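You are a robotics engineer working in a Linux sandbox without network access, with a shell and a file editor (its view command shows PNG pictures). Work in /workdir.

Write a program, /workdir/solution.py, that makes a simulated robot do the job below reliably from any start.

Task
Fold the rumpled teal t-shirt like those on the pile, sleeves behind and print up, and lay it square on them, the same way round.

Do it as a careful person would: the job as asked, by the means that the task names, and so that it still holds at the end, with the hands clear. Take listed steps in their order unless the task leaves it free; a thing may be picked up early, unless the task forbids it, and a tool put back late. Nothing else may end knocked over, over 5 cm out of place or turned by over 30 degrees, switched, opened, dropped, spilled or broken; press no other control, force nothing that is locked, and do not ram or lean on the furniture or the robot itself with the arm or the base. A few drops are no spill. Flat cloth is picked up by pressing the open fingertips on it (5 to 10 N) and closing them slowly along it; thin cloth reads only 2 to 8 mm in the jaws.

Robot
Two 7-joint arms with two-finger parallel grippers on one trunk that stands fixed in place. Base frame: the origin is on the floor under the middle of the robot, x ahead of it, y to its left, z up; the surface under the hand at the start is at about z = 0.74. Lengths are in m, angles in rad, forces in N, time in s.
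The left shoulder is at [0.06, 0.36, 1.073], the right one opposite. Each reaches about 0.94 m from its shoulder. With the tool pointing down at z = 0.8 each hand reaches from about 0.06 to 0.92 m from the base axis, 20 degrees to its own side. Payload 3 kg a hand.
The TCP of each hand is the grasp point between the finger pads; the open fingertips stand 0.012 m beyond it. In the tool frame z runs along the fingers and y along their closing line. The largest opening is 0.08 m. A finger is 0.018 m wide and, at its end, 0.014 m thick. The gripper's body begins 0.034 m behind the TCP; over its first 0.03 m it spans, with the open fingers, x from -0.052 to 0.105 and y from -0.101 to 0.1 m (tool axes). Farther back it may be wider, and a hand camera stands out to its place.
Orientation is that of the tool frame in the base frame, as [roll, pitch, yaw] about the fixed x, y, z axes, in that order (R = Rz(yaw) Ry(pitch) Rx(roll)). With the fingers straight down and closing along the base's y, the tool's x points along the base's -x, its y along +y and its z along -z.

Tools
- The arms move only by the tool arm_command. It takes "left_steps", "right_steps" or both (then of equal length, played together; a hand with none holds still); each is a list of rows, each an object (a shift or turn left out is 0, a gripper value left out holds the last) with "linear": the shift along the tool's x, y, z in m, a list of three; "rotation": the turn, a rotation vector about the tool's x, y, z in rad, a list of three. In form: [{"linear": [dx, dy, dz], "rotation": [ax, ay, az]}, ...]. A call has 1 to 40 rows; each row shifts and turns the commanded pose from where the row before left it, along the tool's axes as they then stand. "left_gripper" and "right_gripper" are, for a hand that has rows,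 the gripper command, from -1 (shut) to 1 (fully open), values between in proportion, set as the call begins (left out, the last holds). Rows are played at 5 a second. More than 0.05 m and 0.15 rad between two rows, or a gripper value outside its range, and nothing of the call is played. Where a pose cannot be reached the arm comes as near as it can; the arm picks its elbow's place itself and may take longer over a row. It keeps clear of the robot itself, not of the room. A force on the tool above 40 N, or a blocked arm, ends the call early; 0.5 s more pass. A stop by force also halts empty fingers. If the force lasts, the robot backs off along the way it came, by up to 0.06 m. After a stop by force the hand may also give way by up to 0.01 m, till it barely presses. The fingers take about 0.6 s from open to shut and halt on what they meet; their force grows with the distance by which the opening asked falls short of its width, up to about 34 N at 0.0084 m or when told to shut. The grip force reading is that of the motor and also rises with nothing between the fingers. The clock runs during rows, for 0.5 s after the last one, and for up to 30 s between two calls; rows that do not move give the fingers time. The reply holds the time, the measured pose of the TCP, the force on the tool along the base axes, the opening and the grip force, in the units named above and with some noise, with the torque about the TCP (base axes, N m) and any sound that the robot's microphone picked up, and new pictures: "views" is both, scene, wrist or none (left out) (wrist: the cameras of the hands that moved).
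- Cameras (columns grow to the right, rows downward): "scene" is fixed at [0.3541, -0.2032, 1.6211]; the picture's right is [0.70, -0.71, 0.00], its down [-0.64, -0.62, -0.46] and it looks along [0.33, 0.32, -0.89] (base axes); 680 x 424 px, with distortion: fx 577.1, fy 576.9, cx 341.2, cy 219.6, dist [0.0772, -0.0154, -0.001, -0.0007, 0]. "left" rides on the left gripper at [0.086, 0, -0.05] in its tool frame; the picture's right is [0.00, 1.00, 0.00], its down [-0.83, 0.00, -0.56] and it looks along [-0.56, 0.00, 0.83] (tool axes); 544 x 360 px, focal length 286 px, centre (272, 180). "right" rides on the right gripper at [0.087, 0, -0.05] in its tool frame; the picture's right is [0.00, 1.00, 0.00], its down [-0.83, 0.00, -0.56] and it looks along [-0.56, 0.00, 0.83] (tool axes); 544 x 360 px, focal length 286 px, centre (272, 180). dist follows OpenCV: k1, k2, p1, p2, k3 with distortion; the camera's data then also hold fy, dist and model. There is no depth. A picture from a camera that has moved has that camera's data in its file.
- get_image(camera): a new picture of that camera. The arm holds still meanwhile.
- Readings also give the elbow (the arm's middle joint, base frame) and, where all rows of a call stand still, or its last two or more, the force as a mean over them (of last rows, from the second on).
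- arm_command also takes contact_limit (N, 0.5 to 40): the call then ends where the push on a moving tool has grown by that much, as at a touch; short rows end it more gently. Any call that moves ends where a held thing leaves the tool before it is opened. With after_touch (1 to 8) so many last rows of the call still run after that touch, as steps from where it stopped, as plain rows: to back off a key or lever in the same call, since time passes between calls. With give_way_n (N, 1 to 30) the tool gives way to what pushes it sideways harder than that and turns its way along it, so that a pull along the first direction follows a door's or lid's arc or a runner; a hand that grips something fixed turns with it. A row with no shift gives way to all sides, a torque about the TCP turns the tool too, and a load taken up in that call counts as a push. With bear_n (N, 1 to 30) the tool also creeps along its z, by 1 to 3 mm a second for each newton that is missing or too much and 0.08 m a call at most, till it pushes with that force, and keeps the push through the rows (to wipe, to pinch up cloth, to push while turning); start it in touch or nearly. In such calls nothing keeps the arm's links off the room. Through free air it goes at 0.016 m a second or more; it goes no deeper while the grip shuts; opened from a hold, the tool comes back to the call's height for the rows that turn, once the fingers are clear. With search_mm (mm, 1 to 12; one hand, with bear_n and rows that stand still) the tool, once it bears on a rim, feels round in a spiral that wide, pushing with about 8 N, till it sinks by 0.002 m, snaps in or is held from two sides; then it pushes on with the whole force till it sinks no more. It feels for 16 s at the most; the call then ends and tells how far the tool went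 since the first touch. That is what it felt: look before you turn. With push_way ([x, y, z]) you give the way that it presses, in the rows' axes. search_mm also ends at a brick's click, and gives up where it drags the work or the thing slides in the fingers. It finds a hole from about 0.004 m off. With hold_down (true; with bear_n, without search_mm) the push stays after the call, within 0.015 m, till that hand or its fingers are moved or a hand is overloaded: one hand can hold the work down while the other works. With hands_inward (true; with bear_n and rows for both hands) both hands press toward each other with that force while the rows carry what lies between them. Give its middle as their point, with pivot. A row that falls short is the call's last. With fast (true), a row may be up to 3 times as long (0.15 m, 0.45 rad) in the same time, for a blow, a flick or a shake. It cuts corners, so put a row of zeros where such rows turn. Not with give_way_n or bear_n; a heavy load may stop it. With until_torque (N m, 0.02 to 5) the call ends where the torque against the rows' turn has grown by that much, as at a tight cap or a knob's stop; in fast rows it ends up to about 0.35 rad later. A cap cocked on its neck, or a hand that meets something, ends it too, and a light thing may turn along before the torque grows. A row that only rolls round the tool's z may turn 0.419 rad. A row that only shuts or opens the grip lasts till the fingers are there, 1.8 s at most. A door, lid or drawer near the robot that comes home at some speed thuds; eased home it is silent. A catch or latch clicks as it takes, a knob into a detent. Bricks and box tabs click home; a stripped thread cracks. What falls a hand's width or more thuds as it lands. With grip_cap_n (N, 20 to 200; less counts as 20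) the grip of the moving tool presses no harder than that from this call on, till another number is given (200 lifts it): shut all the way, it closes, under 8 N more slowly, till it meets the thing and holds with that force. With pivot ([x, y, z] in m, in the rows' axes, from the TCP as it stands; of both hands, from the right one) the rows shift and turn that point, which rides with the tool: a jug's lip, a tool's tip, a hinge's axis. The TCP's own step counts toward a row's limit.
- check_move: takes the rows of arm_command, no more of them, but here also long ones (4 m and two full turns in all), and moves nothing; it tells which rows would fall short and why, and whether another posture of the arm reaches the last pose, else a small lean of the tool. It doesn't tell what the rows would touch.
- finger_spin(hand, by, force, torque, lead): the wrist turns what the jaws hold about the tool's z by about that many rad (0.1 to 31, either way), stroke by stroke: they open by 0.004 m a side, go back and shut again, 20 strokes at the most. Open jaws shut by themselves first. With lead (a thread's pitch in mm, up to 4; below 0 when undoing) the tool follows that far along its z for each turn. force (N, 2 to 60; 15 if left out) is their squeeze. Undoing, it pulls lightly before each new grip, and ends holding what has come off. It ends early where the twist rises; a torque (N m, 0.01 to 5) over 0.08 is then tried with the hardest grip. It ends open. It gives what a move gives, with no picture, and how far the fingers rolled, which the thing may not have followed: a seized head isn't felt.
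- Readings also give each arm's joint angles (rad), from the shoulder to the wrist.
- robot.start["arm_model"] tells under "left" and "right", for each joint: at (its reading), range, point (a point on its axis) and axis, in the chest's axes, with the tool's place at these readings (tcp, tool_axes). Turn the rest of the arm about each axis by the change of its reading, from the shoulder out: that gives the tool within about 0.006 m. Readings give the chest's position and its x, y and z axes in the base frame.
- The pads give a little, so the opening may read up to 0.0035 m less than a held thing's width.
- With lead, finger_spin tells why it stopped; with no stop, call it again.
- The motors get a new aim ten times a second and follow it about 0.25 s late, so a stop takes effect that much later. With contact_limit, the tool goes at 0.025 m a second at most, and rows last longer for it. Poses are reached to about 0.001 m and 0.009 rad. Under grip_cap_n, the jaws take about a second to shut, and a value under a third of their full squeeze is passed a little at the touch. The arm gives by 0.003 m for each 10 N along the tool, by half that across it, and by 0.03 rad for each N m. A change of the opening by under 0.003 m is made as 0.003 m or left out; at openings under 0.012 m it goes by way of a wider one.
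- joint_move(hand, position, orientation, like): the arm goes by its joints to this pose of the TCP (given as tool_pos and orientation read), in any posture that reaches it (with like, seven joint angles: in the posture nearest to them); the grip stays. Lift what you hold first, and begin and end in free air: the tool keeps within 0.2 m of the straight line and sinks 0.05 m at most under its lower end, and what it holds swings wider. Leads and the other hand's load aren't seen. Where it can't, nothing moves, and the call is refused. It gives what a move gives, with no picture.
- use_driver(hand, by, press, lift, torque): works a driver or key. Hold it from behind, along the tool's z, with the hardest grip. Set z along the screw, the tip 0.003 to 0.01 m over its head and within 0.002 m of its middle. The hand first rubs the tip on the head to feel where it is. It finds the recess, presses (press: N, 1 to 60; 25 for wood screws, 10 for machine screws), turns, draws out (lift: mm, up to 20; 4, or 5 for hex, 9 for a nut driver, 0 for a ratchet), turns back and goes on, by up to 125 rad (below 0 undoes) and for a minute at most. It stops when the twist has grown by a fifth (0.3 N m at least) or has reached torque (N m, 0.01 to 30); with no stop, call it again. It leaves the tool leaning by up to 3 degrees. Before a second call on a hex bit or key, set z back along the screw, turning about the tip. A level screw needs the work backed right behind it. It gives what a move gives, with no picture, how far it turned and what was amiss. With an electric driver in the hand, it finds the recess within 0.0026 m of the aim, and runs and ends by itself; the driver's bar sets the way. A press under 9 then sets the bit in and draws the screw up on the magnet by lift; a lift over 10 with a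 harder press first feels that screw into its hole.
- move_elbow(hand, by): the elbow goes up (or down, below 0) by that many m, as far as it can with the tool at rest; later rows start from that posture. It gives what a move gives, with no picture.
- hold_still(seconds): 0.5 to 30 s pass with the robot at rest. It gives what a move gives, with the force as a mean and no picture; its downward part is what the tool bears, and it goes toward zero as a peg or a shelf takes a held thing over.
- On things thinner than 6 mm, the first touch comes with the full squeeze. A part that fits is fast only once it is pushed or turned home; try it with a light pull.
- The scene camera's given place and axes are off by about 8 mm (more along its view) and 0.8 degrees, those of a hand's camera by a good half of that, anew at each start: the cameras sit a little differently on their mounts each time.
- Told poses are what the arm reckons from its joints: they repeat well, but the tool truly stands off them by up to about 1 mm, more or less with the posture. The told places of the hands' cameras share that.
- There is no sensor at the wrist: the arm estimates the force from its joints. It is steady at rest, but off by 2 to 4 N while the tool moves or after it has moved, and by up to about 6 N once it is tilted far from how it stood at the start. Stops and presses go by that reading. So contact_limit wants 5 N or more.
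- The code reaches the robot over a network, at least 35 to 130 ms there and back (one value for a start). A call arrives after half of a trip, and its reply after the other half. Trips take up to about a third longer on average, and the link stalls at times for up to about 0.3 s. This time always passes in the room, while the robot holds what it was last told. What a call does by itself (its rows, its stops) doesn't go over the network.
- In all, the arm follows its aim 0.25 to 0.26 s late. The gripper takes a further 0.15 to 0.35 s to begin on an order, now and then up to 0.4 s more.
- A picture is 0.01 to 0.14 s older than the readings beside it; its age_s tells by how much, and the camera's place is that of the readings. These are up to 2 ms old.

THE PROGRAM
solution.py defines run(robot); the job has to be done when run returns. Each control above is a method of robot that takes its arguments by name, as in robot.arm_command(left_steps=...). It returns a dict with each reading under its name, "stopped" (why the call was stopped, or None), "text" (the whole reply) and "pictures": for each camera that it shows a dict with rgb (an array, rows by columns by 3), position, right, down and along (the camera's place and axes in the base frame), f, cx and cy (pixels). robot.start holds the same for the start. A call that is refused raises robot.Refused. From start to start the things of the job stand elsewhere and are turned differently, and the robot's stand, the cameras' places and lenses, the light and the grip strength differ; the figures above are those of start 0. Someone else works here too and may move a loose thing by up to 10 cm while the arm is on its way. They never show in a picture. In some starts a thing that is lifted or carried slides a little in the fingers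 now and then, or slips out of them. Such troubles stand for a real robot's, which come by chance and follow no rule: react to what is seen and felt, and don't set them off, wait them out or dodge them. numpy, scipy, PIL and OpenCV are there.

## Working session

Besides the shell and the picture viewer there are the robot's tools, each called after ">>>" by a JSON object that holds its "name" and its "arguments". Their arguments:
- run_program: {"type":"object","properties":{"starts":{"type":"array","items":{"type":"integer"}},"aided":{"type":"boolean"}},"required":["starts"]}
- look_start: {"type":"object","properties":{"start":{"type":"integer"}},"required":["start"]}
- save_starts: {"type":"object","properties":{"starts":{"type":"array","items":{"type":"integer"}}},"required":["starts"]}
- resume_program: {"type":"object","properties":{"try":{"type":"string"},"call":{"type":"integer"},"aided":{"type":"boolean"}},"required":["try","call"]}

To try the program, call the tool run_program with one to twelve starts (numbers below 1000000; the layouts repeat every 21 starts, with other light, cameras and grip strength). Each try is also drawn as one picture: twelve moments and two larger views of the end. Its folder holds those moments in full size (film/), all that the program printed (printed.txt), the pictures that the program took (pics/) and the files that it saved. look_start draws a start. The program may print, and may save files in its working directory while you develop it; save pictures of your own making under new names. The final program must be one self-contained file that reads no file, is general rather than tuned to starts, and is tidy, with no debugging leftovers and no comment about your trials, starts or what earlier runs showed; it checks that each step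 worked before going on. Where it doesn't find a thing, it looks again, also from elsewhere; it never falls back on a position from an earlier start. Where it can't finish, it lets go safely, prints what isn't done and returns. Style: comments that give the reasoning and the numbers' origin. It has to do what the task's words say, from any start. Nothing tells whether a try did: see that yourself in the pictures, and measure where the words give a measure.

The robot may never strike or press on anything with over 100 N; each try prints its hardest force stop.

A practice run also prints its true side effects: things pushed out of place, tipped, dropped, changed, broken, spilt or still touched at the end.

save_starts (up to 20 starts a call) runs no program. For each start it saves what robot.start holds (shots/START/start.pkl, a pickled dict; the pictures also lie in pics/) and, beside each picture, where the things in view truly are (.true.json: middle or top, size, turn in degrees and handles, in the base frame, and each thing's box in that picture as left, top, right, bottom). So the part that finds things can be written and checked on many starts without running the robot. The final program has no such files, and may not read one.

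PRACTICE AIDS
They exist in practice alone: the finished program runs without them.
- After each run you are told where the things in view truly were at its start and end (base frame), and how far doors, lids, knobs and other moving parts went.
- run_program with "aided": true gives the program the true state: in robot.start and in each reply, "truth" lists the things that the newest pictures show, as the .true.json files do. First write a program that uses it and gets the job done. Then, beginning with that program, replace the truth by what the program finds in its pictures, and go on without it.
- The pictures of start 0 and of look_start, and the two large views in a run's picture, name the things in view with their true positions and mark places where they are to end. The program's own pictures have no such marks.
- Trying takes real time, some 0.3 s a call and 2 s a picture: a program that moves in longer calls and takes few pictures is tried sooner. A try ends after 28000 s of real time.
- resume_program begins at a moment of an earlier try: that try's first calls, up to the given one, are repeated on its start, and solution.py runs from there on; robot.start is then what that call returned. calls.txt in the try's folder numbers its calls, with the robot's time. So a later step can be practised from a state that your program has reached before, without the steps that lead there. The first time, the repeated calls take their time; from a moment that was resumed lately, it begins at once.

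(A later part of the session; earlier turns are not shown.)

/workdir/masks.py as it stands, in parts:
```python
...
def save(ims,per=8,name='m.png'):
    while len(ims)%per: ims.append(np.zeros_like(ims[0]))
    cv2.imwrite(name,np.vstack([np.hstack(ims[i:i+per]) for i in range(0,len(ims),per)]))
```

```bash
cd /workdir; cat > t6.py <<'E'
import pickle,numpy as np,glob,sys
np.set_printoptions(precision=3,suppress=True,linewidth=220)
def load(d):
    out=[];f=open(f'runs/{d}/arms.pkl','rb')
    while True:
        try: out.append(pickle.load(f))
        except EOFError: return out
if __name__=='__main__':
    d=sys.argv[1];a,b=int(sys.argv[2]),int(sys.argv[3])
    for n,who,L in load(d):
        if a<=n<=b:
            print(n,'/'.join(who)[:22].ljust(22),*[x for h in('left','right') for x in (h[0],np.array(L[h+'_tool_pos']).round(2),'E',np.array(L[h+'_elbow']).round(2),np.array(L[h+'_joint angles'] if h+'_joint angles' in L else L[h+'_joint_angles']).round(2))])
E
python t6.py 019_start2 1 75; python - <<'E'
import pickle,glob
S=pickle.load(open(glob.glob('/workdir/shots/*/start.pkl')[0],'rb'))
print(S['arm_model']); print([k for k in S])
E
```

```text
1 _run_module_as_main/_r l [0.42 0.56 1.06] E [-0.    0.38  1.39] [-0.12 -0.43 -0.36  2.52 -0.18  1.04 -0.86] r [ 0.42 -0.56  1.06] E [-0.01 -0.39  1.39] [-0.06 -0.44 -0.42  2.51 -0.21  1.04 -0.84]
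2 step/look              l [0.54 0.14 1.26] E [0.17 0.32 1.38] [0.18 0.1  0.22 1.43 0.1  1.88 0.42] r [ 0.66 -0.46  1.14] E [ 0.29 -0.37  1.31] [ 0.04  0.52 -0.26  1.13  0.04  1.95 -0.22]
3 pinch_corner/pinch_alo l [0.54 0.14 1.26] E [0.17 0.32 1.38] [0.18 0.1  0.22 1.44 0.1  1.88 0.42] r [ 0.42 -0.56  1.06] E [-0.01 -0.39  1.39] [-0.05 -0.44 -0.43  2.51 -0.21  1.04 -0.84]
4 pinch_alone/pinch      l [ 0.68 -0.04  0.82] E [0.33 0.23 1.2 ] [ 0.37  0.92  0.28  1.35 -0.27  0.92 -0.34] r [ 0.42 -0.56  1.06] E [-0.01 -0.39  1.39] [-0.05 -0.44 -0.43  2.51 -0.21  1.04 -0.84]
5 pinch/set_jaws         l [ 0.68 -0.04  0.82] E [0.33 0.23 1.2 ] [ 0.37  0.92  0.28  1.35 -0.27  0.92 -0.34] r [ 0.42 -0.56  1.06] E [-0.01 -0.39  1.39] [-0.05 -0.44 -0.43  2.51 -0.21  1.04 -0.84]
6 pinch/set_jaws         l [ 0.68 -0.04  0.82] E [0.33 0.23 1.2 ] [ 0.37  0.92  0.28  1.35 -0.27  0.92 -0.34] r [ 0.42 -0.56  1.06] E [-0.01 -0.39  1.39] [-0.05 -0.44 -0.43  2.51 -0.21  1.04 -0.84]
7 step_from_heap/pinch_l l [0.56 0.44 0.96] E [0.15 0.38 1.39] [-0.14  0.04 -0.02  2.33 -0.    0.77 -0.94] r [ 0.42 -0.56  1.06] E [-0.01 -0.39  1.39] [-0.05 -0.45 -0.43  2.52 -0.22  1.04 -0.84]
8 step_from_heap/pinch_l l [0.56 0.44 0.96] E [0.15 0.37 1.39] [-0.14  0.04 -0.02  2.33 -0.    0.77 -0.94] r [0.59 0.01 1.11] E [ 0.28 -0.25  1.29] [0.42 0.6  0.17 1.1  0.15 1.82 0.59]
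9 pinch_lowest/pinch     l [0.56 0.44 0.96] E [0.15 0.37 1.39] [-0.14  0.04 -0.02  2.33 -0.    0.77 -0.94] r [0.58 0.07 0.82] E [ 0.29 -0.22  1.26] [ 0.46  0.73  0.26  1.7  -0.25  0.75 -0.41]
10 pinch/set_jaws         l [0.56 0.44 0.96] E [0.15 0.37 1.39] [-0.14  0.04 -0.02  2.33 -0.    0.77 -0.94] r [0.58 0.07 0.82] E [ 0.29 -0.22  1.26] [ 0.46  0.73  0.26  1.7  -0.25  0.75 -0.41]
11 pinch/set_jaws         l [0.56 0.44 0.96] E [0.15 0.37 1.39] [-0.14  0.04 -0.02  2.33 -0.    0.77 -0.94] r [0.58 0.07 0.82] E [ 0.29 -0.22  1.26] [ 0.46  0.73  0.26  1.7  -0.25  0.75 -0.41]
12 release/set_jaws       l [0.56 0.44 0.96] E [0.15 0.38 1.39] [-0.14  0.04 -0.02  2.33 -0.    0.77 -0.94] r [0.58 0.07 0.82] E [ 0.29 -0.22  1.26] [ 0.46  0.73  0.26  1.7  -0.25  0.75 -0.41]
13 step_from_heap/release l [0.56 0.44 1.01] E [0.13 0.37 1.39] [-0.14 -0.04 -0.02  2.28 -0.    0.9  -0.94] r [0.58 0.07 0.82] E [ 0.29 -0.22  1.26] [ 0.46  0.73  0.26  1.7  -0.25  0.75 -0.41]
14 shake_out/pinch_lowest l [0.42 0.56 1.06] E [0.01 0.36 1.4 ] [-0.32 -0.41 -0.18  2.52 -0.09  1.03 -0.93] r [ 0.56 -0.26  0.96] E [ 0.16 -0.34  1.38] [ 0.13  0.05  0.06  2.32  0.    0.77 -0.59]
15 shake_out/pinch_lowest l [0.59 0.17 1.1 ] E [0.23 0.33 1.35] [0.04 0.31 0.3  1.54 0.06 1.73 0.35] r [ 0.56 -0.26  0.96] E [ 0.16 -0.34  1.38] [ 0.13  0.06  0.06  2.32  0.    0.76 -0.59]
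16 pinch_lowest/pinch     l [0.53 0.14 0.82] E [0.25 0.32 1.34] [ 0.04  0.4   0.37  2.31 -0.3   0.48 -0.61] r [ 0.56 -0.26  0.96] E [ 0.16 -0.34  1.38] [ 0.13  0.06  0.06  2.32  0.    0.76 -0.59]
17 pinch/set_jaws         l [0.53 0.14 0.82] E [0.25 0.32 1.34] [ 0.04  0.4   0.37  2.31 -0.3   0.48 -0.61] r [ 0.56 -0.26  0.96] E [ 0.16 -0.34  1.38] [ 0.13  0.06  0.06  2.32  0.    0.76 -0.59]
18 pinch/set_jaws         l [0.53 0.14 0.82] E [0.25 0.32 1.34] [ 0.04  0.4   0.37  2.31 -0.3   0.48 -0.61] r [ 0.56 -0.26  0.96] E [ 0.16 -0.34  1.38] [ 0.13  0.06  0.06  2.32  0.    0.76 -0.59]
19 shake_out/lay          l [0.85 0.35 1.2 ] E [0.31 0.39 1.28] [-0.22  0.62  0.32  0.99  0.03  1.15 -1.27] r [ 0.86 -0.07  1.2 ] E [ 0.3  -0.29  1.28] [ 0.24  0.62  0.14  1.13  0.08  0.66 -0.5 ]
20 lay/stretch            l [0.85 0.38 1.2 ] E [0.31 0.4  1.28] [-0.27  0.64  0.32  0.97  0.05  1.17 -1.32] r [ 0.86 -0.11  1.2 ] E [ 0.29 -0.3   1.3 ] [ 0.21  0.57  0.12  1.21  0.16  0.64 -0.59]
21 shake_out/lay          l [0.46 0.38 0.83] E [0.18 0.38 1.38] [-0.28  0.11  0.2   2.7  -0.07  0.33 -1.26] r [ 0.47 -0.11  0.83] E [ 0.2  -0.28  1.36] [ 0.5   0.26  0.05  2.47 -0.04  0.42 -0.2 ]
22 release/set_jaws       l [0.46 0.38 0.83] E [0.18 0.38 1.38] [-0.28  0.11  0.2   2.7  -0.07  0.33 -1.26] r [ 0.47 -0.11  0.83] E [ 0.2  -0.28  1.36] [ 0.5   0.26  0.05  2.47 -0.04  0.42 -0.2 ]
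23 shake_out/release      l [0.46 0.38 0.9 ] E [0.11 0.35 1.4 ] [-0.27 -0.11  0.22  2.71  0.05  0.55 -1.35] r [ 0.47 -0.11  0.9 ] E [ 0.15 -0.3   1.38] [ 0.49  0.08  0.07  2.47 -0.01  0.59 -0.21]
24 step/look              l [0.54 0.14 1.25] E [0.17 0.33 1.38] [-0.16  0.13  0.59  1.43  0.06  1.89  0.45] r [ 0.66 -0.46  1.14] E [ 0.29 -0.37  1.31] [ 0.07  0.53 -0.32  1.11  0.06  1.96 -0.23]
25 turn_over/pinch        l [0.63 0.27 0.82] E [0.28 0.37 1.31] [-0.19  0.51  0.33  2.12 -0.3   0.56  0.83] r [ 0.43 -0.04  0.82] E [ 0.2  -0.26  1.35] [ 0.58  0.31  0.12  2.42 -0.09  0.41 -0.24]
26 pinch/set_jaws         l [0.63 0.27 0.82] E [0.28 0.37 1.31] [-0.19  0.51  0.33  2.12 -0.3   0.56  0.83] r [ 0.43 -0.04  0.82] E [ 0.2  -0.26  1.35] [ 0.58  0.31  0.12  2.42 -0.09  0.41 -0.24]
27 pinch/set_jaws         l [0.63 0.27 0.82] E [0.28 0.37 1.31] [-0.19  0.51  0.33  2.12 -0.3   0.56  0.83] r [ 0.43 -0.04  0.82] E [ 0.2  -0.26  1.35] [ 0.58  0.31  0.12  2.42 -0.09  0.41 -0.24]
28 turn_over/lay          l [0.86 0.32 1.2 ] E [0.3  0.37 1.3 ] [-0.14  0.58  0.3   1.09 -0.22  1.05  1.16] r [ 0.85 -0.04  1.2 ] E [ 0.31 -0.27  1.27] [ 0.3   0.66  0.11  1.07  0.06  0.67 -1.24]
29 lay/stretch            l [0.86 0.34 1.2 ] E [0.3  0.38 1.3 ] [-0.16  0.58  0.3   1.09 -0.21  1.05  1.14] r [ 0.86 -0.06  1.2 ] E [ 0.3  -0.28  1.28] [ 0.27  0.64  0.12  1.11  0.08  0.66 -1.28]
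30 lay/stretch            l [0.86 0.34 1.2 ] E [0.3  0.38 1.3 ] [-0.17  0.58  0.3   1.09 -0.2   1.05  1.13] r [ 0.86 -0.06  1.2 ] E [ 0.3  -0.28  1.28] [ 0.26  0.64  0.12  1.12  0.09  0.66 -1.29]
31 turn_over/lay          l [0.46 0.34 0.83] E [0.18 0.37 1.38] [-0.23  0.11  0.26  2.71 -0.1   0.33  1.15] r [ 0.46 -0.06  0.84] E [ 0.2  -0.26  1.35] [ 0.56  0.3   0.08  2.39 -0.06  0.45 -0.89]
32 release/set_jaws       l [0.46 0.34 0.84] E [0.18 0.37 1.38] [-0.23  0.11  0.26  2.71 -0.1   0.33  1.15] r [ 0.46 -0.06  0.83] E [ 0.2  -0.26  1.35] [ 0.55  0.3   0.08  2.38 -0.05  0.46 -0.9 ]
33 turn_over/release      l [0.46 0.34 0.9 ] E [0.11 0.35 1.4 ] [-0.23 -0.12  0.29  2.71  0.06  0.55  1.04] r [ 0.46 -0.06  0.9 ] E [ 0.16 -0.29  1.38] [ 0.53  0.13  0.1   2.38 -0.03  0.62 -0.91]
34 step/look              l [0.54 0.14 1.25] E [0.17 0.33 1.38] [-0.03  0.11  0.45  1.43  0.08  1.88  0.44] r [ 0.66 -0.46  1.14] E [ 0.29 -0.37  1.3 ] [ 0.1   0.54 -0.36  1.1   0.08  1.96 -0.24]
35 turn_over/pinch        l [0.66 0.31 0.82] E [0.3 0.4 1.3] [-0.27  0.58  0.36  2.   -0.32  0.62 -1.61] r [ 0.7  -0.06  0.82] E [ 0.31 -0.22  1.23] [ 0.56  0.8  -0.14  1.53  0.14  0.81  0.28]
36 pinch/set_jaws         l [0.66 0.31 0.82] E [0.3 0.4 1.3] [-0.27  0.58  0.36  2.   -0.32  0.62 -1.61] r [ 0.7  -0.06  0.82] E [ 0.31 -0.22  1.23] [ 0.56  0.8  -0.14  1.53  0.14  0.81  0.28]
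37 pinch/set_jaws         l [0.66 0.31 0.82] E [0.3 0.4 1.3] [-0.27  0.58  0.36  2.   -0.32  0.62 -1.61] r [ 0.7  -0.06  0.82] E [ 0.31 -0.22  1.23] [ 0.56  0.8  -0.14  1.53  0.14  0.81  0.28]
38 turn_over/lay          l [0.85 0.28 1.2 ] E [0.31 0.38 1.28] [-0.24  0.65  0.51  1.   -0.14  1.14 -1.95] r [ 0.81 -0.08  1.2 ] E [ 0.29 -0.27  1.28] [ 0.44  0.62 -0.16  1.    0.2   1.1   0.37]
39 lay/stretch            l [0.85 0.29 1.2 ] E [0.31 0.38 1.28] [-0.25  0.65  0.51  1.   -0.14  1.14 -1.96] r [ 0.81 -0.09  1.2 ] E [ 0.29 -0.27  1.29] [ 0.43  0.6  -0.16  1.04  0.2   1.08  0.36]
40 lay/stretch            l [0.85 0.29 1.2 ] E [0.31 0.38 1.28] [-0.25  0.66  0.51  0.99 -0.14  1.14 -1.96] r [ 0.81 -0.09  1.2 ] E [ 0.29 -0.27  1.29] [ 0.42  0.59 -0.16  1.05  0.2   1.07  0.35]
41 lay/stretch            l [0.85 0.3  1.2 ] E [0.31 0.38 1.28] [-0.26  0.66  0.51  1.   -0.13  1.14 -1.97] r [ 0.81 -0.1   1.2 ] E [ 0.28 -0.27  1.29] [ 0.42  0.58 -0.16  1.06  0.2   1.07  0.35]
42 lay/stretch            l [0.85 0.3  1.2 ] E [0.31 0.39 1.28] [-0.26  0.66  0.51  0.99 -0.13  1.14 -1.97] r [ 0.81 -0.1   1.2 ] E [ 0.28 -0.28  1.3 ] [ 0.42  0.57 -0.16  1.08  0.21  1.06  0.34]
43 lay/stretch            l [0.85 0.3  1.2 ] E [0.31 0.39 1.28] [-0.27  0.66  0.51  0.99 -0.13  1.14 -1.98] r [ 0.81 -0.1   1.2 ] E [ 0.28 -0.28  1.3 ] [ 0.41  0.56 -0.16  1.08  0.21  1.06  0.34]
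44 turn_over/lay          l [0.47 0.34 0.83] E [0.18 0.37 1.38] [-0.39  0.13  0.41  2.7  -0.15  0.32 -1.93] r [ 0.43 -0.06  0.83] E [ 0.18 -0.25  1.36] [ 0.8   0.24 -0.11  2.49  0.06  0.41  0.74]
45 turn_over/fold         l [0.47 0.34 0.83] E [0.18 0.37 1.38] [-0.39  0.12  0.41  2.7  -0.15  0.33 -1.94] r [ 0.51 -0.06  0.83] E [ 0.21 -0.24  1.34] [ 0.75  0.38 -0.15  2.26  0.12  0.51  0.6 ]
46 release/set_jaws       l [0.47 0.34 0.83] E [0.18 0.37 1.38] [-0.39  0.13  0.41  2.69 -0.15  0.34 -1.94] r [ 0.51 -0.06  0.83] E [ 0.21 -0.24  1.34] [ 0.75  0.38 -0.15  2.26  0.12  0.51  0.6 ]
47 turn_over/release      l [0.47 0.34 0.9 ] E [0.11 0.34 1.4 ] [-0.39 -0.12  0.45  2.7   0.1   0.55 -2.11] r [ 0.51 -0.06  0.9 ] E [ 0.18 -0.27  1.36] [ 0.76  0.22 -0.18  2.26  0.06  0.66  0.64]
48 step/look              l [0.54 0.14 1.25] E [0.18 0.34 1.38] [-0.35  0.15  0.82  1.43  0.02  1.88  0.48] r [ 0.66 -0.46  1.14] E [ 0.29 -0.36  1.3 ] [ 0.14  0.54 -0.42  1.12  0.11  1.96 -0.26]
49 fold_far_side/pinch    l [0.75 0.22 0.82] E [0.36 0.42 1.2 ] [-0.38  0.98  0.74  1.5  -0.74  0.96 -1.3 ] r [ 0.66 -0.06  0.82] E [ 0.29 -0.23  1.26] [ 0.53  0.7  -0.08  1.73  0.07  0.72 -0.84]
50 pinch/set_jaws         l [0.75 0.22 0.82] E [0.36 0.42 1.2 ] [-0.38  0.98  0.74  1.5  -0.74  0.96 -1.3 ] r [ 0.66 -0.06  0.82] E [ 0.29 -0.23  1.26] [ 0.53  0.69 -0.08  1.73  0.07  0.72 -0.84]
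51 pinch/set_jaws         l [0.75 0.22 0.82] E [0.36 0.42 1.2 ] [-0.38  0.98  0.74  1.5  -0.74  0.96 -1.3 ] r [ 0.66 -0.06  0.82] E [ 0.29 -0.23  1.26] [ 0.53  0.69 -0.08  1.73  0.07  0.72 -0.84]
52 fold_far_side/fold     l [0.5  0.22 0.84] E [0.23 0.42 1.34] [-0.74  0.41  0.96  2.48 -0.7   0.53 -1.08] r [ 0.6  -0.07  0.84] E [ 0.26 -0.24  1.3 ] [ 0.56  0.53 -0.07  1.97  0.06  0.64 -0.81]
53 brush_off/set_jaws     l [0.5  0.22 0.84] E [0.23 0.42 1.34] [-0.74  0.41  0.96  2.48 -0.7   0.53 -1.08] r [ 0.6  -0.07  0.84] E [ 0.26 -0.24  1.3 ] [ 0.56  0.53 -0.07  1.97  0.06  0.64 -0.81]
54 fold_far_side/brush_of l [0.45 0.22 0.91] E [0.16 0.42 1.38] [-1.31  0.29  1.61  2.53 -0.3   0.84 -1.33] r [ 0.55 -0.07  0.91] E [ 0.22 -0.27  1.34] [ 0.52  0.36 -0.01  1.99  0.12  0.97 -0.83]
55 step/look              l [0.54 0.14 1.25] E [0.15 0.27 1.37] [-1.76 -0.22  1.99  1.42  0.28  1.92  0.27] r [ 0.66 -0.46  1.14] E [ 0.29 -0.36  1.31] [ 0.14  0.54 -0.43  1.12  0.11  1.96 -0.26]
56 fold_in_half/pinch_end l [0.62 0.07 0.97] E [0.22 0.2  1.31] [-2.1  -0.56  2.44  1.67  0.46  1.25 -2.89] r [ 0.48 -0.21  0.96] E [ 0.07 -0.36  1.4 ] [ 0.41 -0.23 -0.07  2.74 -0.27  0.36  0.52]
57 pinch_end/pinch        l [ 0.62 -0.04  0.91] E [0.25 0.17 1.25] [-2.22 -0.75  2.7   1.42  0.44  1.24 -2.7 ] r [ 0.48 -0.1   0.91] E [ 0.14 -0.31  1.39] [ 0.44  0.05  0.1   2.57 -0.5   0.3   0.94]
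58 put_down/set_jaws      l [ 0.62 -0.04  0.91] E [0.25 0.16 1.25] [-2.17 -0.77  2.63  1.42  0.49  1.25 -2.73] r [ 0.48 -0.1   0.91] E [ 0.14 -0.31  1.39] [ 0.44  0.04  0.1   2.57 -0.5   0.3   0.94]
59 _run_code/put_down     l [ 0.62 -0.04  0.92] E [0.25 0.16 1.25] [-2.17 -0.75  2.62  1.41  0.48  1.27 -2.72] r [ 0.48 -0.1   0.92] E [ 0.14 -0.31  1.39] [ 0.44  0.02  0.11  2.57 -0.46  0.32  0.9 ]
60 put_down/part_hands    l [0.62 0.08 0.97] E [0.21 0.19 1.3 ] [-2.04 -0.58  2.33  1.68  0.51  1.28 -2.93] r [ 0.48 -0.22  0.97] E [ 0.06 -0.37  1.4 ] [ 0.38 -0.26 -0.06  2.74 -0.24  0.38  0.47]
61 step/look              l [0.54 0.14 1.25] E [0.15 0.2  1.34] [-1.61 -0.55  1.54  1.38  0.57  2.04  0.04] r [ 0.66 -0.46  1.14] E [ 0.29 -0.37  1.3 ] [ 0.1   0.54 -0.37  1.1   0.08  1.96 -0.24]
62 pinch_corner/pinch_alo l [0.54 0.14 1.25] E [0.15 0.2  1.34] [-1.61 -0.55  1.54  1.38  0.57  2.05  0.04] r [ 0.42 -0.56  1.06] E [-0.02 -0.41  1.39] [ 0.06 -0.46 -0.53  2.51 -0.26  1.06 -0.8 ]
63 pinch_alone/pinch      l [ 0.69 -0.07  0.82] E [0.26 0.11 1.13] [-2.07 -1.2   2.32  1.1   0.84  1.15 -1.55] r [ 0.42 -0.56  1.06] E [-0.02 -0.41  1.39] [ 0.06 -0.46 -0.53  2.51 -0.26  1.06 -0.8 ]
64 pinch/set_jaws         l [ 0.69 -0.07  0.82] E [0.26 0.11 1.13] [-2.07 -1.2   2.32  1.1   0.84  1.15 -1.55] r [ 0.42 -0.56  1.06] E [-0.02 -0.41  1.39] [ 0.06 -0.46 -0.53  2.51 -0.26  1.06 -0.8 ]
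65 pinch/set_jaws         l [ 0.69 -0.07  0.82] E [0.26 0.11 1.13] [-2.07 -1.2   2.32  1.1   0.84  1.15 -1.55] r [ 0.42 -0.56  1.06] E [-0.02 -0.41  1.39] [ 0.06 -0.46 -0.53  2.51 -0.26  1.06 -0.8 ]
66 step_from_heap/pinch_l l [0.57 0.44 0.96] E [0.15 0.41 1.38] [-1.26  0.12  1.1   2.31 -0.16  0.78 -0.84] r [ 0.42 -0.56  1.06] E [-0.02 -0.41  1.39] [ 0.05 -0.47 -0.53  2.52 -0.26  1.05 -0.79]
67 step_from_heap/pinch_l l [0.57 0.44 0.96] E [0.15 0.41 1.38] [-1.26  0.13  1.1   2.31 -0.16  0.78 -0.83] r [0.59 0.01 1.1 ] E [ 0.28 -0.24  1.29] [0.48 0.6  0.08 1.1  0.19 1.83 0.57]
68 pinch_lowest/pinch     l [0.57 0.44 0.96] E [0.15 0.41 1.38] [-1.26  0.13  1.1   2.31 -0.16  0.78 -0.83] r [0.58 0.07 0.82] E [ 0.28 -0.21  1.26] [ 0.55  0.71  0.16  1.72 -0.15  0.73 -0.48]
69 pinch/set_jaws         l [0.57 0.44 0.96] E [0.15 0.41 1.38] [-1.26  0.13  1.1   2.31 -0.16  0.78 -0.83] r [0.58 0.07 0.82] E [ 0.28 -0.21  1.26] [ 0.55  0.7   0.16  1.72 -0.15  0.73 -0.48]
70 pinch/set_jaws         l [0.57 0.44 0.96] E [0.15 0.41 1.38] [-1.26  0.13  1.1   2.31 -0.16  0.78 -0.83] r [0.58 0.07 0.82] E [ 0.28 -0.21  1.26] [ 0.55  0.7   0.16  1.72 -0.15  0.73 -0.48]
71 release/set_jaws       l [0.57 0.44 0.96] E [0.15 0.41 1.38] [-1.26  0.13  1.1   2.31 -0.16  0.78 -0.83] r [0.58 0.07 0.82] E [ 0.28 -0.21  1.26] [ 0.55  0.7   0.16  1.72 -0.15  0.73 -0.48]
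72 step_from_heap/release l [0.57 0.44 1.01] E [0.14 0.36 1.39] [-1.29 -0.06  1.12  2.27  0.07  0.9  -1.  ] r [0.58 0.07 0.82] E [ 0.28 -0.21  1.26] [ 0.55  0.7   0.16  1.72 -0.15  0.73 -0.48]
73 shake_out/pinch_lowest l [0.42 0.56 1.06] E [0.08 0.24 1.38] [-1.28 -0.54  0.72  2.5   0.39  1.09 -1.32] r [ 0.57 -0.26  0.96] E [ 0.16 -0.34  1.38] [ 0.24  0.05 -0.04  2.31 -0.    0.78 -0.59]
74 shake_out/pinch_lowest l [0.59 0.17 1.1 ] E [0.21 0.19 1.31] [-1.93 -0.64  1.89  1.49  0.58  1.89 -0.05] r [ 0.57 -0.26  0.96] E [ 0.16 -0.34  1.38] [ 0.24  0.05 -0.04  2.31 -0.    0.78 -0.59]
75 pinch_lowest/pinch     l [0.53 0.14 0.82] E [0.17 0.16 1.31] [-1.78 -0.59  2.27  2.26  0.8   0.64 -1.36] r [ 0.57 -0.26  0.96] E [ 0.16 -0.34  1.38] [ 0.24  0.05 -0.04  2.31 -0.    0.78 -0.59]
{'left': {'at': [0.13334, -0.07103, 0.12409, 2.34852, 0.01117, 0.86272, 0.24853], 'range': [[-2.86234, 2.86234], [-1.72788, 1.72788], [-2.86234, 2.86234], [0.10472, 3.03687], [-2.86234, 2.86234], [-0.57596, 3.12414], [-3.64774, 2.07694]], 'point': [[0.06, 0.36, 0.0], [0.06, 0.36, 0.0], [0.0378, 0.363, 0.3152], [0.1174, 0.342, 0.321], [0.4519, 0.2557, 0.1342], [0.4519, 0.2557, 0.1342], [0.5373, 0.234, 0.0273]], 'axis': [[0.0, 0.0, -1.0], [0.1329, 0.9911, 0.0], [0.0703, -0.0094, -0.9975], [0.2542, 0.9671, 0.0088], [-0.7366, 0.1877, 0.6497], [0.2473, 0.969, 0.0003], [-0.0009, -0.0001, 1.0]], 'slides': [False, False, False, False, False, False, False], 'tcp': [0.5374, 0.234, -0.0727], 'tool_axes': [[-1.0, 0.0012, -0.0009], [0.0012, 1.0, 0.0001], [0.0009, 0.0001, -1.0]]}, 'right': {'at': [0.17279, -0.02042, 0.07592, 2.12058, 0.00175, 1.04126, 0.24696], 'range': [[-2.86234, 2.86234], [-1.72788, 1.72788], [-2.86234, 2.86234], [0.10472, 3.03687], [-2.86234, 2.86234], [-0.57596, 3.12414], [-3.64774, 2.07694]], 'point':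 [[0.06, -0.36, 0.0], [0.06, -0.36, 0.0], [0.0536, -0.3611, 0.3159], [0.1336, -0.3408, 0.3176], [0.4952, -0.2491, 0.1949], [0.4952, -0.2491, 0.1949], [0.5806, -0.2275, 0.0879]], 'axis': [[0.0, 0.0, 1.0], [-0.172, 0.9851, 0.0], [-0.0202, -0.0035, 0.9998], [-0.2462, 0.9692, -0.0016], [0.8367, 0.2118, -0.505], [-0.2454, 0.9694, -0.0001], [0.0001, 0.0, -1.0]], 'slides': [False, False, False, False, False, False, False], 'tcp': [0.5806, -0.2275, -0.0121], 'tool_axes': [[-1.0, -0.001, -0.0001], [-0.001, 1.0, 0.0], [0.0001, 0.0, -1.0]]}}
['stopped', 'text', 'time_s', 'left_tool_pos', 'left_orientation', 'left_wrist_force', 'left_wrist_torque', 'left_width', 'left_finger_force', 'left_joint angles', 'left_elbow', 'right_tool_pos', 'right_orientation', 'right_wrist_force', 'right_wrist_torque', 'right_width', 'right_finger_force', 'right_joint angles', 'right_elbow', 'chest position', 'chest axes', 'pictures', 'arm_model']
```

```bash
cd /workdir; ls runs/019_start2/film runs/019_start2 | head -40; cat runs/019_start2/calls.txt | sed -n 55,60p | cut -c1-400; python - <<'E'
from t6 import load
for n,who,L in load('019_start2'):
    if n in(57,): print(L['text'])
for n,who,L in load('019_start6'):
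    if who[-1]=='stack': print(n,L['text'][:700]);print()
E
```

```text
runs/019_start2:
arms.pkl
calls.txt
film
film.png
log.txt
pics
printed.txt
solution.py

runs/019_start2/film:
00_0s.png
01_24s.png
02_52s.png
03_78s.png
04_104s.png
05_134s.png
06_160s.png
07_208s.png
08_262s.png
09_326s.png
10_422s.png
11_527s.png
55 154.4 s arm_command
56 160.1 s arm_command
57 162.1 s arm_command
58 163.5 s arm_command
59 164.3 s arm_command
60 165.5 s arm_command
time_s: 162.1
left_tool_pos: [0.6204, -0.0394, 0.9089]
left_orientation: [-3.131, 0.206, 0.077]
left_wrist_force: [-0.3, 3.4, -0.7]
left_wrist_torque: [-0.38, -0.18, -0.04]
left_width: 0.0303
left_finger_force: 0.0
left_joint angles: [-2.222, -0.752, 2.697, 1.419, 0.436, 1.237, -2.697]
left_elbow: [0.2519, 0.166, 1.253]
right_tool_pos: [0.4769, -0.098, 0.9107]
right_orientation: [-3.138, 0.293, -3.08]
right_wrist_force: [1.2, 0.6, -0.9]
right_wrist_torque: [-0.12, 0.12, 0.03]
right_width: 0.0299
right_finger_force: 0.0
right_joint angles: [0.435, 0.049, 0.105, 2.566, -0.496, 0.3, 0.935]
right_elbow: [0.145, -0.311, 1.3852]
left joints allow a turn about the tool's z of: [0.873, -1.745]
right joints allow a turn about the tool's z of: [1.047, -4.538]
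chest position: [0.0007, -0.0003, 1.073]
chest axes: [[1.0, 0.0, -0.0005], [0.0, 1.0, 0.0003], [0.0005, -0.0003, 1.0]]
stops so far: 1
stopped in row 5 (left hand): the arm was blocked (arm near the other arm); the commanded pose is now the measured one
76 time_s: 211.5
left_tool_pos: [0.5364, 0.2686, 1.0917]
left_orientation: [2.88, 0.154, 0.011]
left_wrist_force: [-0.8, 0.2, 0.4]
left_wrist_torque: [0.22, -0.04, -0.18]
left_width: 0.0
left_finger_force: 24.8
left_joint angles: [0.178, -0.133, -0.084, 2.159, 0.279, 1.251, -3.124]
left_elbow: [0.0999, 0.36, 1.3969]
right_tool_pos: [0.3997, 0.2641, 1.0919]
right_orientation: [2.756, 0.232, 3.129]
right_wrist_force: [1.2, -1.0, -0.9]
right_wrist_torque: [0.14, 0.31, -0.03]
right_width: 0.0
right_finger_force: 25.1
right_joint angles: [-1.311, -0.4, 2.297, 1.782, 0.449, 0.67, 0.764]
right_elbow: [0.0751, -0.177, 1.3429]
left joints allow a turn about the tool's z of: [0.524, -5.236]
right joints 

77 time_s: 218.0
left_tool_pos: [0.6219, -0.0322, 1.0893]
left_orientation: [3.124, 0.0, 0.696]
left_wrist_force: [-0.5, -0.6, -1.8]
left_wrist_torque: [0.13, -0.15, -0.02]
left_width: 0.0
left_finger_force: 25.3
left_joint angles: [2.857, -1.023, -1.628, 1.389, -1.026, 1.6, -1.344]
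left_elbow: [0.3441, 0.3571, 1.234]
left hand out of reach, approached as far as the arm can: row 16 (row 16: joint 1 at its end (1 is at the shoulder); short by 0.02 m and 0.052 rad)
right_tool_pos: [0.5238, -0.1439, 1.0895]
right_orientation: [3.134, 0.14, -2.412]
right_wrist_force: [-0.7, -0.6, -0.7]
right_wrist_torque: [0.14, 0.24, 0.06]
right_width: 0.0
right_finger_force: 25.0
right_joint angles: [-1.585, 0.39

78 time_s: 219.3
left_tool_pos: [0.6232, -0.0357, 1.0896]
left_orientation: [3.107, 0.004, 0.703]
left_wrist_force: [1.7, 0.1, -1.5]
left_wrist_torque: [0.15, 0.02, -0.01]
left_width: 0.0
left_finger_force: 24.9
left_joint angles: [2.857, -1.025, -1.627, 1.391, -1.028, 1.581, -1.335]
left_elbow: [0.345, 0.3579, 1.2331]
left hand out of reach, approached as far as the arm can: row 1 (row 1: joint 1 at its end (1 is at the shoulder); short by 0.014 m and 0.052 rad)
right_tool_pos: [0.5305, -0.1617, 1.0897]
right_orientation: [3.135, 0.126, -2.375]
right_wrist_force: [-1.0, 0.2, -0.9]
right_wrist_torque: [0.09, 0.17, 0.11]
right_width: 0.0
right_finger_force: 25.5
right_joint angles: [-1.585, 0.41

153 time_s: 422.5
left_tool_pos: [0.5332, 0.2676, 1.0913]
left_orientation: [2.883, 0.157, 0.005]
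left_wrist_force: [0.2, -0.6, 0.1]
left_wrist_torque: [0.23, 0.0, -0.12]
left_width: 0.0
left_finger_force: 25.3
left_joint angles: [1.524, -0.593, -1.253, 2.166, -0.278, 1.255, -2.672]
left_elbow: [0.1309, 0.5192, 1.3489]
right_tool_pos: [0.3977, 0.2637, 1.0909]
right_orientation: [2.754, 0.232, 3.127]
right_wrist_force: [-0.2, 0.3, -1.9]
right_wrist_torque: [0.13, 0.12, 0.07]
right_width: 0.0
right_finger_force: 24.8
right_joint angles: [1.491, 0.302, -0.45, 1.803, 0.188, 0.621, 0.927]
right_elbow: [0.1091, -0.1979, 1.353]
left joints allow a turn about the tool's z of: [1.571, -5.061]
right joint

154 time_s: 431.1
left_tool_pos: [0.6055, 0.0297, 1.0898]
left_orientation: [-3.138, -0.004, 0.558]
left_wrist_force: [1.4, 0.0, -1.2]
left_wrist_torque: [0.1, 0.1, -0.02]
left_width: 0.0
left_finger_force: 24.8
left_joint angles: [-0.173, 0.368, 0.838, 1.665, -0.291, 1.239, -1.855]
left_elbow: [0.233, 0.328, 1.3481]
right_tool_pos: [0.4835, -0.0239, 1.0906]
right_orientation: [3.0, 0.232, -2.639]
right_wrist_force: [1.6, -0.9, -0.2]
right_wrist_torque: [0.19, 0.21, 0.02]
right_width: 0.0
right_finger_force: 24.6
right_joint angles: [-1.033, 0.724, 1.855, 2.22, -0.77, 0.993, 0.674]
right_elbow: [0.2261, -0.4851, 1.3251]
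right hand out of reach, approached as far as the arm can: row 12 (row 12: t

155 time_s: 439.7
left_tool_pos: [0.4676, -0.2385, 0.8837]
left_orientation: [-3.046, 0.115, 1.265]
left_wrist_force: [0.7, 1.8, -0.7]
left_wrist_torque: [0.04, -0.04, 0.15]
left_width: 0.0
left_finger_force: 25.5
left_joint angles: [0.534, 0.845, 0.546, 1.422, -0.3, 0.988, -0.791]
left_elbow: [0.2818, 0.1791, 1.23]
right_tool_pos: [0.4248, -0.3681, 0.8828]
right_orientation: [3.141, -0.003, -1.885]
right_wrist_force: [1.6, -0.3, -1.2]
right_wrist_torque: [0.19, 0.23, -0.06]
right_width: 0.0
right_finger_force: 24.7
right_joint angles: [-1.829, 1.148, 1.628, 2.716, -1.337, 1.215, -0.4]
right_elbow: [0.0671, -0.6581, 1.2071]
left joints allow a turn about the tool's z of: [3.142, -3.142]
right jo
```

View /workdir/runs/019_start2/film.png

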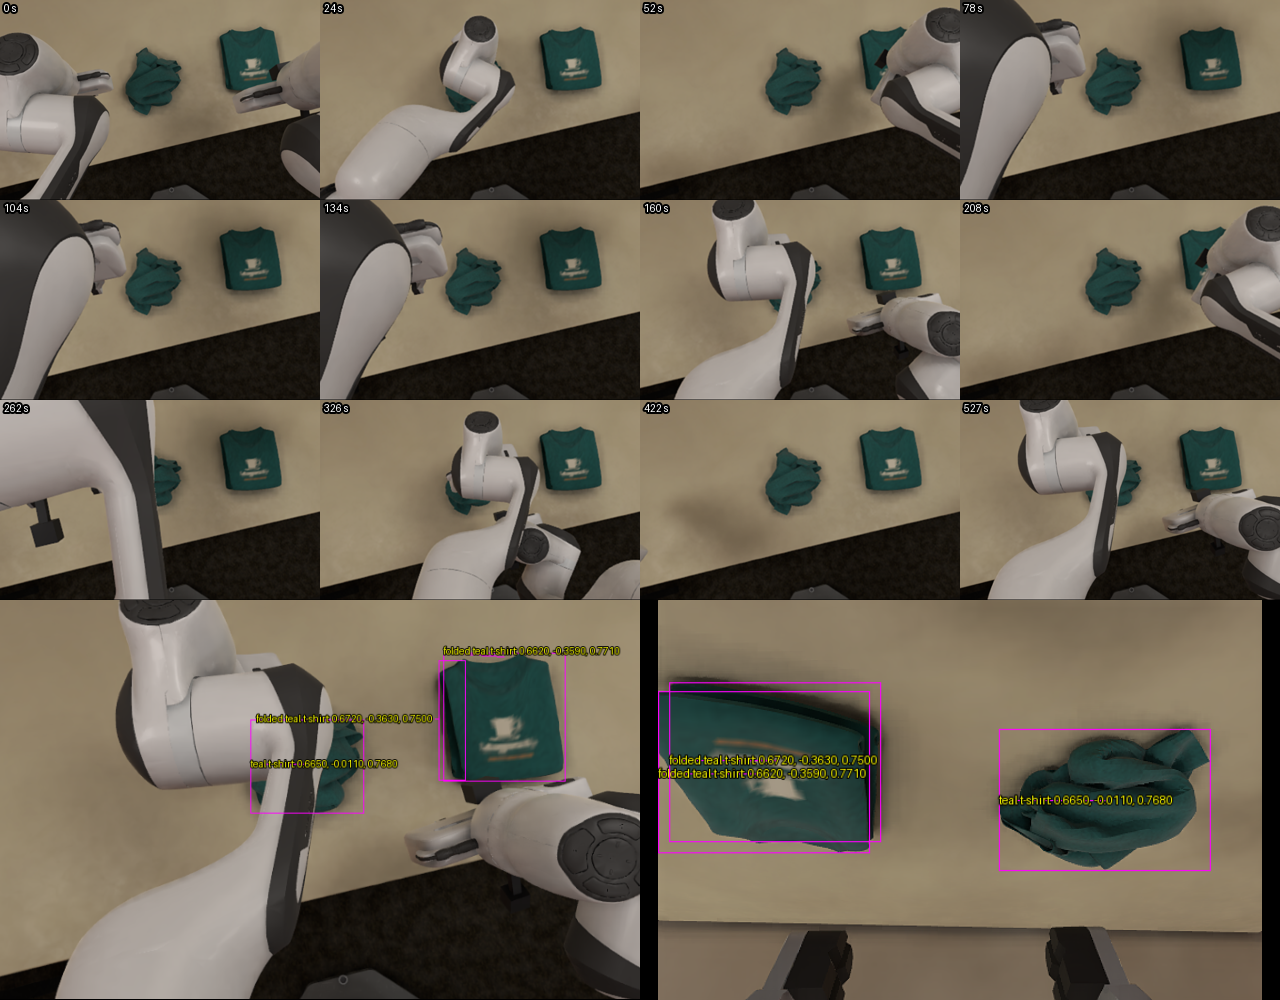

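```bash
cd /workdir; cat > kin.py <<'E'
import pickle,glob,numpy as np
from scipy.spatial.transform import Rotation as Ro
np.set_printoptions(precision=3,suppress=True,linewidth=220)
M=pickle.load(open(sorted(glob.glob('/workdir/shots/*/start.pkl'))[0],'rb'))['arm_model']
CH=np.array([0,0,1.073])
def fk(h,q):
    m=M[h];R=np.eye(3);t=np.zeros(3);P=[];A=[]
    for p,a,d in zip(np.array(m['point']),np.array(m['axis']),np.array(q)-m['at']):
        a=a/np.linalg.norm(a)
        P.append(R@p+t+CH);A.append(R@a)
        r=Ro.from_rotvec(a*d).as_matrix();t=t+R@(p-r@p);R=R@r
    return np.array(P),np.array(A),R@m['tcp']+t+CH,R@np.array(m['tool_axes']).T
def jac(P,A,tcp): return np.vstack([np.cross(A,tcp-P).T,A.T])
def ik(h,q,pos,R,n=8,W=np.ones(7)):
    q=np.array(q,float)
    for _ in range(n):
        P,A,t,r=fk(h,q);e=np.r_[pos-t,Ro.from_matrix(R@r.T).as_rotvec()]
        if np.abs(e).max()<1e-4: break
        J=jac(P,A,t)*W;d=W*(J.T@np.linalg.solve(J@J.T+1e-4*np.eye(6),e));q+=d/max(1,np.abs(d).max()/0.3)
    return q
def balls(h,q):
    P,A,t,R=fk(h,q);s=-1 if h=='left' else 1
    W=P[4];f=s*A[4];b=-A[5];E=P[3];z=R[:,2]
    out=[('elb',E+k*A[3],.06) for k in(-.06,0,.06)]+[('fa%d'%i,W-k*f,.06) for i,k in enumerate((.31,.26,.21))]
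    out+=[('thin%d'%i,W-k*f+.08*b,.035) for i,k in enumerate((.2,.15,.1,.05))]
    out+=[('drum%d'%i,W+k*b,.052) for i,k in enumerate((0,.04,.08))]
    out+=[('l7_%d'%i,t-k*z,r) for i,(k,r) in enumerate(((.13,.055),(.17,.047),(.21,.047),(.25,.045)))]
    out+=[('hand%d'%i,t+R@[0,y,-.07],.036) for i,y in enumerate((-.07,-.035,0,.035,.07))]+[('cam',t+R@[.08,0,-.06],.032)]
    return out
def gap(ql,qr):
    a,b=balls('left',ql),balls('right',qr)
    G=np.linalg.norm(np.array([x[1] for x in a])[:,None]-np.array([x[1] for x in b]),axis=-1)-np.array([x[2] for x in a])[:,None]-[x[2] for x in b]
    i,j=np.unravel_index(G.argmin(),G.shape);return G.min(),a[i][0],b[j][0]
def swivel(h,q):
    P,A,t,R=fk(h,q);u=P[4]-P[0];u/=np.linalg.norm(u);e=P[3]-P[0];e-=e@u*u;up=np.array([0,0,1])-u[2]*u;up/=np.linalg.norm(up)
    return np.arctan2(e@np.cross(up,u),e@up)*(1 if h=='left' else -1)
E
python - <<'E'
from kin import *
from t6 import load
ok=[]
for d in sorted(glob.glob('runs/019_*')):
    for n,who,L in load(d[5:]):
        q=[L[h+'_joint angles'] for h in('left','right')]
        g=gap(*q);T=L['text']
        if 'other arm' in T: print(d[5:],n,who[-1],'%.3f'%g[0],g[1:],'sw %.2f %.2f'%(swivel('left',q[0]),swivel('right',q[1])),bool(L['stopped']),T[T.find('other arm')-60:T.find('other arm')+40].replace('\n',' ') if not L['stopped'] else '')
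        else: ok.append((g,d[5:],n,who[-1]))
ok.sort()
for o in ok[:15]: print(o)
L=load('019_start2')[30][2];print(fk('left',L['left_joint angles'])[2:],L['left_tool_pos'],Ro.from_euler('xyz',L['left_orientation']).as_matrix())
E
```

```text
019_start0 60 pinch 0.000 ('thin1', 'l7_3') sw -0.25 0.04 False as far as the arm can: row 4 (row 4: the arm would meet the other arm; short by 0.01 m and 0.0 rad) 
019_start0 125 fold 0.008 ('thin2', 'l7_3') sw -0.22 0.02 False as far as the arm can: row 2 (row 2: the arm would meet the other arm; short by 0.011 m and 0.035 ra
019_start0 196 fold 0.016 ('thin2', 'l7_3') sw -0.35 -0.30 False as far as the arm can: row 2 (row 2: the arm would meet the other arm; short by 0.017 m and 0.052 ra
019_start1 74 stack 0.048 ('l7_0', 'l7_0') sw 0.80 0.03 False  far as the arm can: row 16 (row 16: the arm would meet the other arm; short by 0.011 m and 0.017 ra
019_start1 76 brush_off 0.048 ('l7_0', 'l7_0') sw 0.94 -0.01 False as far as the arm can: row 6 (row 6: the arm would meet the other arm; short by 0.003 m and 0.0 rad)
019_start1 136 pinch 0.007 ('thin2', 'l7_3') sw -0.21 0.01 True 
019_start1 185 pinch 0.000 ('thin2', 'l7_3') sw -0.17 -0.23 False as far as the arm can: row 4 (row 4: the arm would meet the other arm; short by 0.01 m and 0.0 rad) 
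019_start10 78 stack 0.062 ('l7_0', 'l7_0') sw -0.47 -0.11 True 
019_start10 145 brush_off 0.065 ('drum2', 'l7_0') sw 1.18 -0.60 False as far as the arm can: row 4 (row 4: the arm would meet the other arm; short by 0.009 m and 0.0 rad)
019_start10 154 stack 0.069 ('l7_0', 'l7_0') sw 0.94 -0.15 False as far as the arm can: row 9 (row 9: the arm would meet the other arm; short by 0.011 m and 0.035 ra
019_start10 207 pinch 0.000 ('thin2', 'l7_3') sw -0.20 -0.03 False as far as the arm can: row 4 (row 4: the arm would meet the other arm; short by 0.01 m and 0.0 rad) 
019_start13 60 pinch 0.018 ('drum2', 'l7_2') sw -0.19 -0.08 True 
019_start13 125 fold -0.009 ('drum2', 'drum2') sw -0.34 0.04 False as far as the arm can: row 1 (row 1: the arm would meet the other arm; short by 0.003 m and 0.017 ra
019_start13 127 brush_off 0.011 ('thin2', 'l7_3') sw -0.19 0.07 False as far as the arm can: row 5 (row 5: the arm would meet the other arm; short by 0.011 m and 0.0 rad)
019_start13 135 stack 0.005 ('drum2', 'l7_2') sw 0.15 0.58 True 
019_start13 197 stack -0.001 ('drum2', 'l7_2') sw 0.31 0.99 False as far as the arm can: row 6 (row 6: the arm would meet the other arm; short by 0.011 m and 0.07 rad
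019_start16 78 stack 0.002 ('drum2', 'l7_2') sw 0.74 1.24 False  far as the arm can: row 10 (row 10: the arm would meet the other arm; short by 0.021 m and 0.087 ra
019_start16 146 pinch 0.037 ('thin2', 'l7_3') sw -0.34 0.85 True 
019_start16 195 pinch 0.036 ('drum2', 'l7_1') sw -0.25 0.56 True 
019_start17 98 pinch_lowest 0.038 ('hand0', 'drum0') sw 0.79 -0.81 False  far as the arm can: row 10 (row 10: the arm would meet the other arm; short by 0.033 m and 0.035 ra
019_start17 142 brush_off 0.033 ('drum2', 'l7_0') sw 1.26 -0.35 False as far as the arm can: row 6 (row 6: the arm would meet the other arm; short by 0.009 m and 0.0 rad)
019_start2 57 pinch 0.015 ('thin2', 'l7_3') sw -0.30 0.01 True 
019_start2 121 fold 0.004 ('thin2', 'l7_3') sw -0.32 -0.02 False as far as the arm can: row 2 (row 2: the arm would meet the other arm; short by 0.02 m and 0.052 rad
019_start2 189 pinch 0.009 ('thin1', 'l7_3') sw -0.27 0.41 True 
019_start3 60 pinch -0.002 ('thin2', 'l7_3') sw -0.17 -0.00 False as far as the arm can: row 4 (row 4: the arm would meet the other arm; short by 0.01 m and 0.0 rad) 
019_start3 62 put_down 0.001 ('thin2', 'l7_3') sw -0.15 -0.00 False as far as the arm can: row 1 (row 1: the arm would meet the other arm; short by 0.004 m and 0.0 rad)
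019_start3 122 pinch 0.022 ('drum2', 'l7_2') sw -0.30 0.18 True 
019_start3 139 pinch_lowest -0.008 ('drum2', 'l7_0') sw 1.15 0.79 False as far as the arm can: row 9 (row 9: the arm would meet the other arm; short by 0.008 m and 0.017 ra
019_start3 140 pinch -0.012 ('drum2', 'hand4') sw 1.47 0.79 False as far as the arm can: row 2 (row 2: the arm would meet the other arm; short by 0.017 m and 0.105 ra
019_start3 142 put_down -0.011 ('drum2', 'hand4') sw 1.47 0.79 False as far as the arm can: row 1 (row 1: the arm would meet the other arm; short by 0.005 m and 0.0 rad)
019_start5 77 stack 0.005 ('drum2', 'l7_2') sw 0.67 0.31 False as far as the arm can: row 9 (row 9: the arm would meet the other arm; short by 0.021 m and 0.087 ra
019_start5 144 pinch 0.024 ('thin2', 'l7_3') sw -0.43 0.19 True 
019_start5 193 pinch 0.040 ('thin2', 'l7_3') sw -0.40 -0.94 True 
019_start6 98 pinch_lowest 0.073 ('hand0', 'drum0') sw 0.87 0.07 False  far as the arm can: row 10 (row 10: the arm would meet the other arm; short by 0.033 m and 0.035 ra
019_start6 154 stack 0.004 ('drum2', 'l7_1') sw 0.29 0.78 False  far as the arm can: row 12 (row 12: the arm would meet the other arm; short by 0.019 m and 0.035 ra
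019_start7 146 pinch 0.011 ('thin2', 'l7_3') sw -0.22 -0.00 True 
019_start7 195 pinch 0.025 ('thin2', 'l7_3') sw -0.27 -0.02 True 
019_start9 77 stack 0.004 ('drum2', 'l7_2') sw 0.51 0.65 False  far as the arm can: row 12 (row 12: the arm would meet the other arm; short by 0.015 m and 0.052 ra
019_start9 147 fold 0.014 ('thin2', 'l7_3') sw -0.30 -0.66 False as far as the arm can: row 2 (row 2: the arm would meet the other arm; short by 0.02 m and 0.052 rad
019_start9 161 stack 0.040 ('l7_0', 'l7_0') sw 0.58 -0.14 False  far as the arm can: row 15 (row 15: the arm would meet the other arm; short by 0.01 m and 0.035 rad
019_start9 215 pinch 0.024 ('thin2', 'l7_3') sw -0.17 -1.02 True 
((np.float64(-0.05290795370259129), 'drum2', 'drum2'), '019_start13', 124, 'set_jaws')
((np.float64(-0.05234930506884185), 'drum2', 'drum2'), '019_start13', 123, 'set_jaws')
((np.float64(-0.05120034443619684), 'drum2', 'drum2'), '019_start13', 122, 'pinch')
((np.float64(-0.04286764438116254), 'drum2', 'drum2'), '019_start13', 185, 'set_jaws')
((np.float64(-0.04286764438116254), 'drum2', 'drum2'), '019_start13', 186, 'set_jaws')
((np.float64(-0.04236796676032888), 'drum2', 'drum2'), '019_start13', 184, 'pinch')
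((np.float64(-0.03758769777204718), 'drum2', 'drum2'), '019_start13', 193, 'pinch')
((np.float64(-0.03758769777204718), 'drum2', 'drum2'), '019_start13', 194, 'set_jaws')
((np.float64(-0.03758769777204718), 'drum2', 'drum2'), '019_start13', 195, 'set_jaws')
((np.float64(-0.029626623832187046), 'drum2', 'drum2'), '019_start13', 187, 'fold')
((np.float64(-0.029099458282241503), 'drum2', 'drum2'), '019_start13', 188, 'set_jaws')
((np.float64(-0.025977285179461164), 'thin3', 'drum2'), '019_start13', 131, 'pinch')
((np.float64(-0.025933982783800727), 'drum2', 'drum2'), '019_start13', 189, 'brush_off')
((np.float64(-0.025809276765322055), 'thin3', 'drum2'), '019_start13', 132, 'set_jaws')
((np.float64(-0.025809276765322055), 'thin3', 'drum2'), '019_start13', 133, 'set_jaws')
(array([0.464, 0.34 , 0.835]), array([[-0.515, -0.857, -0.001],
       [-0.857,  0.515,  0.005],
       [-0.003,  0.003, -1.   ]])) [0.4634, 0.3405, 0.8348] [[-0.516 -0.857 -0.002]
 [-0.857  0.516  0.004]
 [-0.003  0.004 -1.   ]]
```

```bash
cd /workdir; python - <<'E'
from PIL import Image
ims=[Image.open(f'runs/019_start2/film/{n}.png') for n in('00_0s','02_52s','07_208s','09_326s')]
w,h=ims[0].size;print(w,h)
m=Image.new('RGB',(2*w,2*h))
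for i,im in enumerate(ims): m.paste(im,(i%2*w,i//2*h))
m.save('m.png')
E
```

```text
640 400
```

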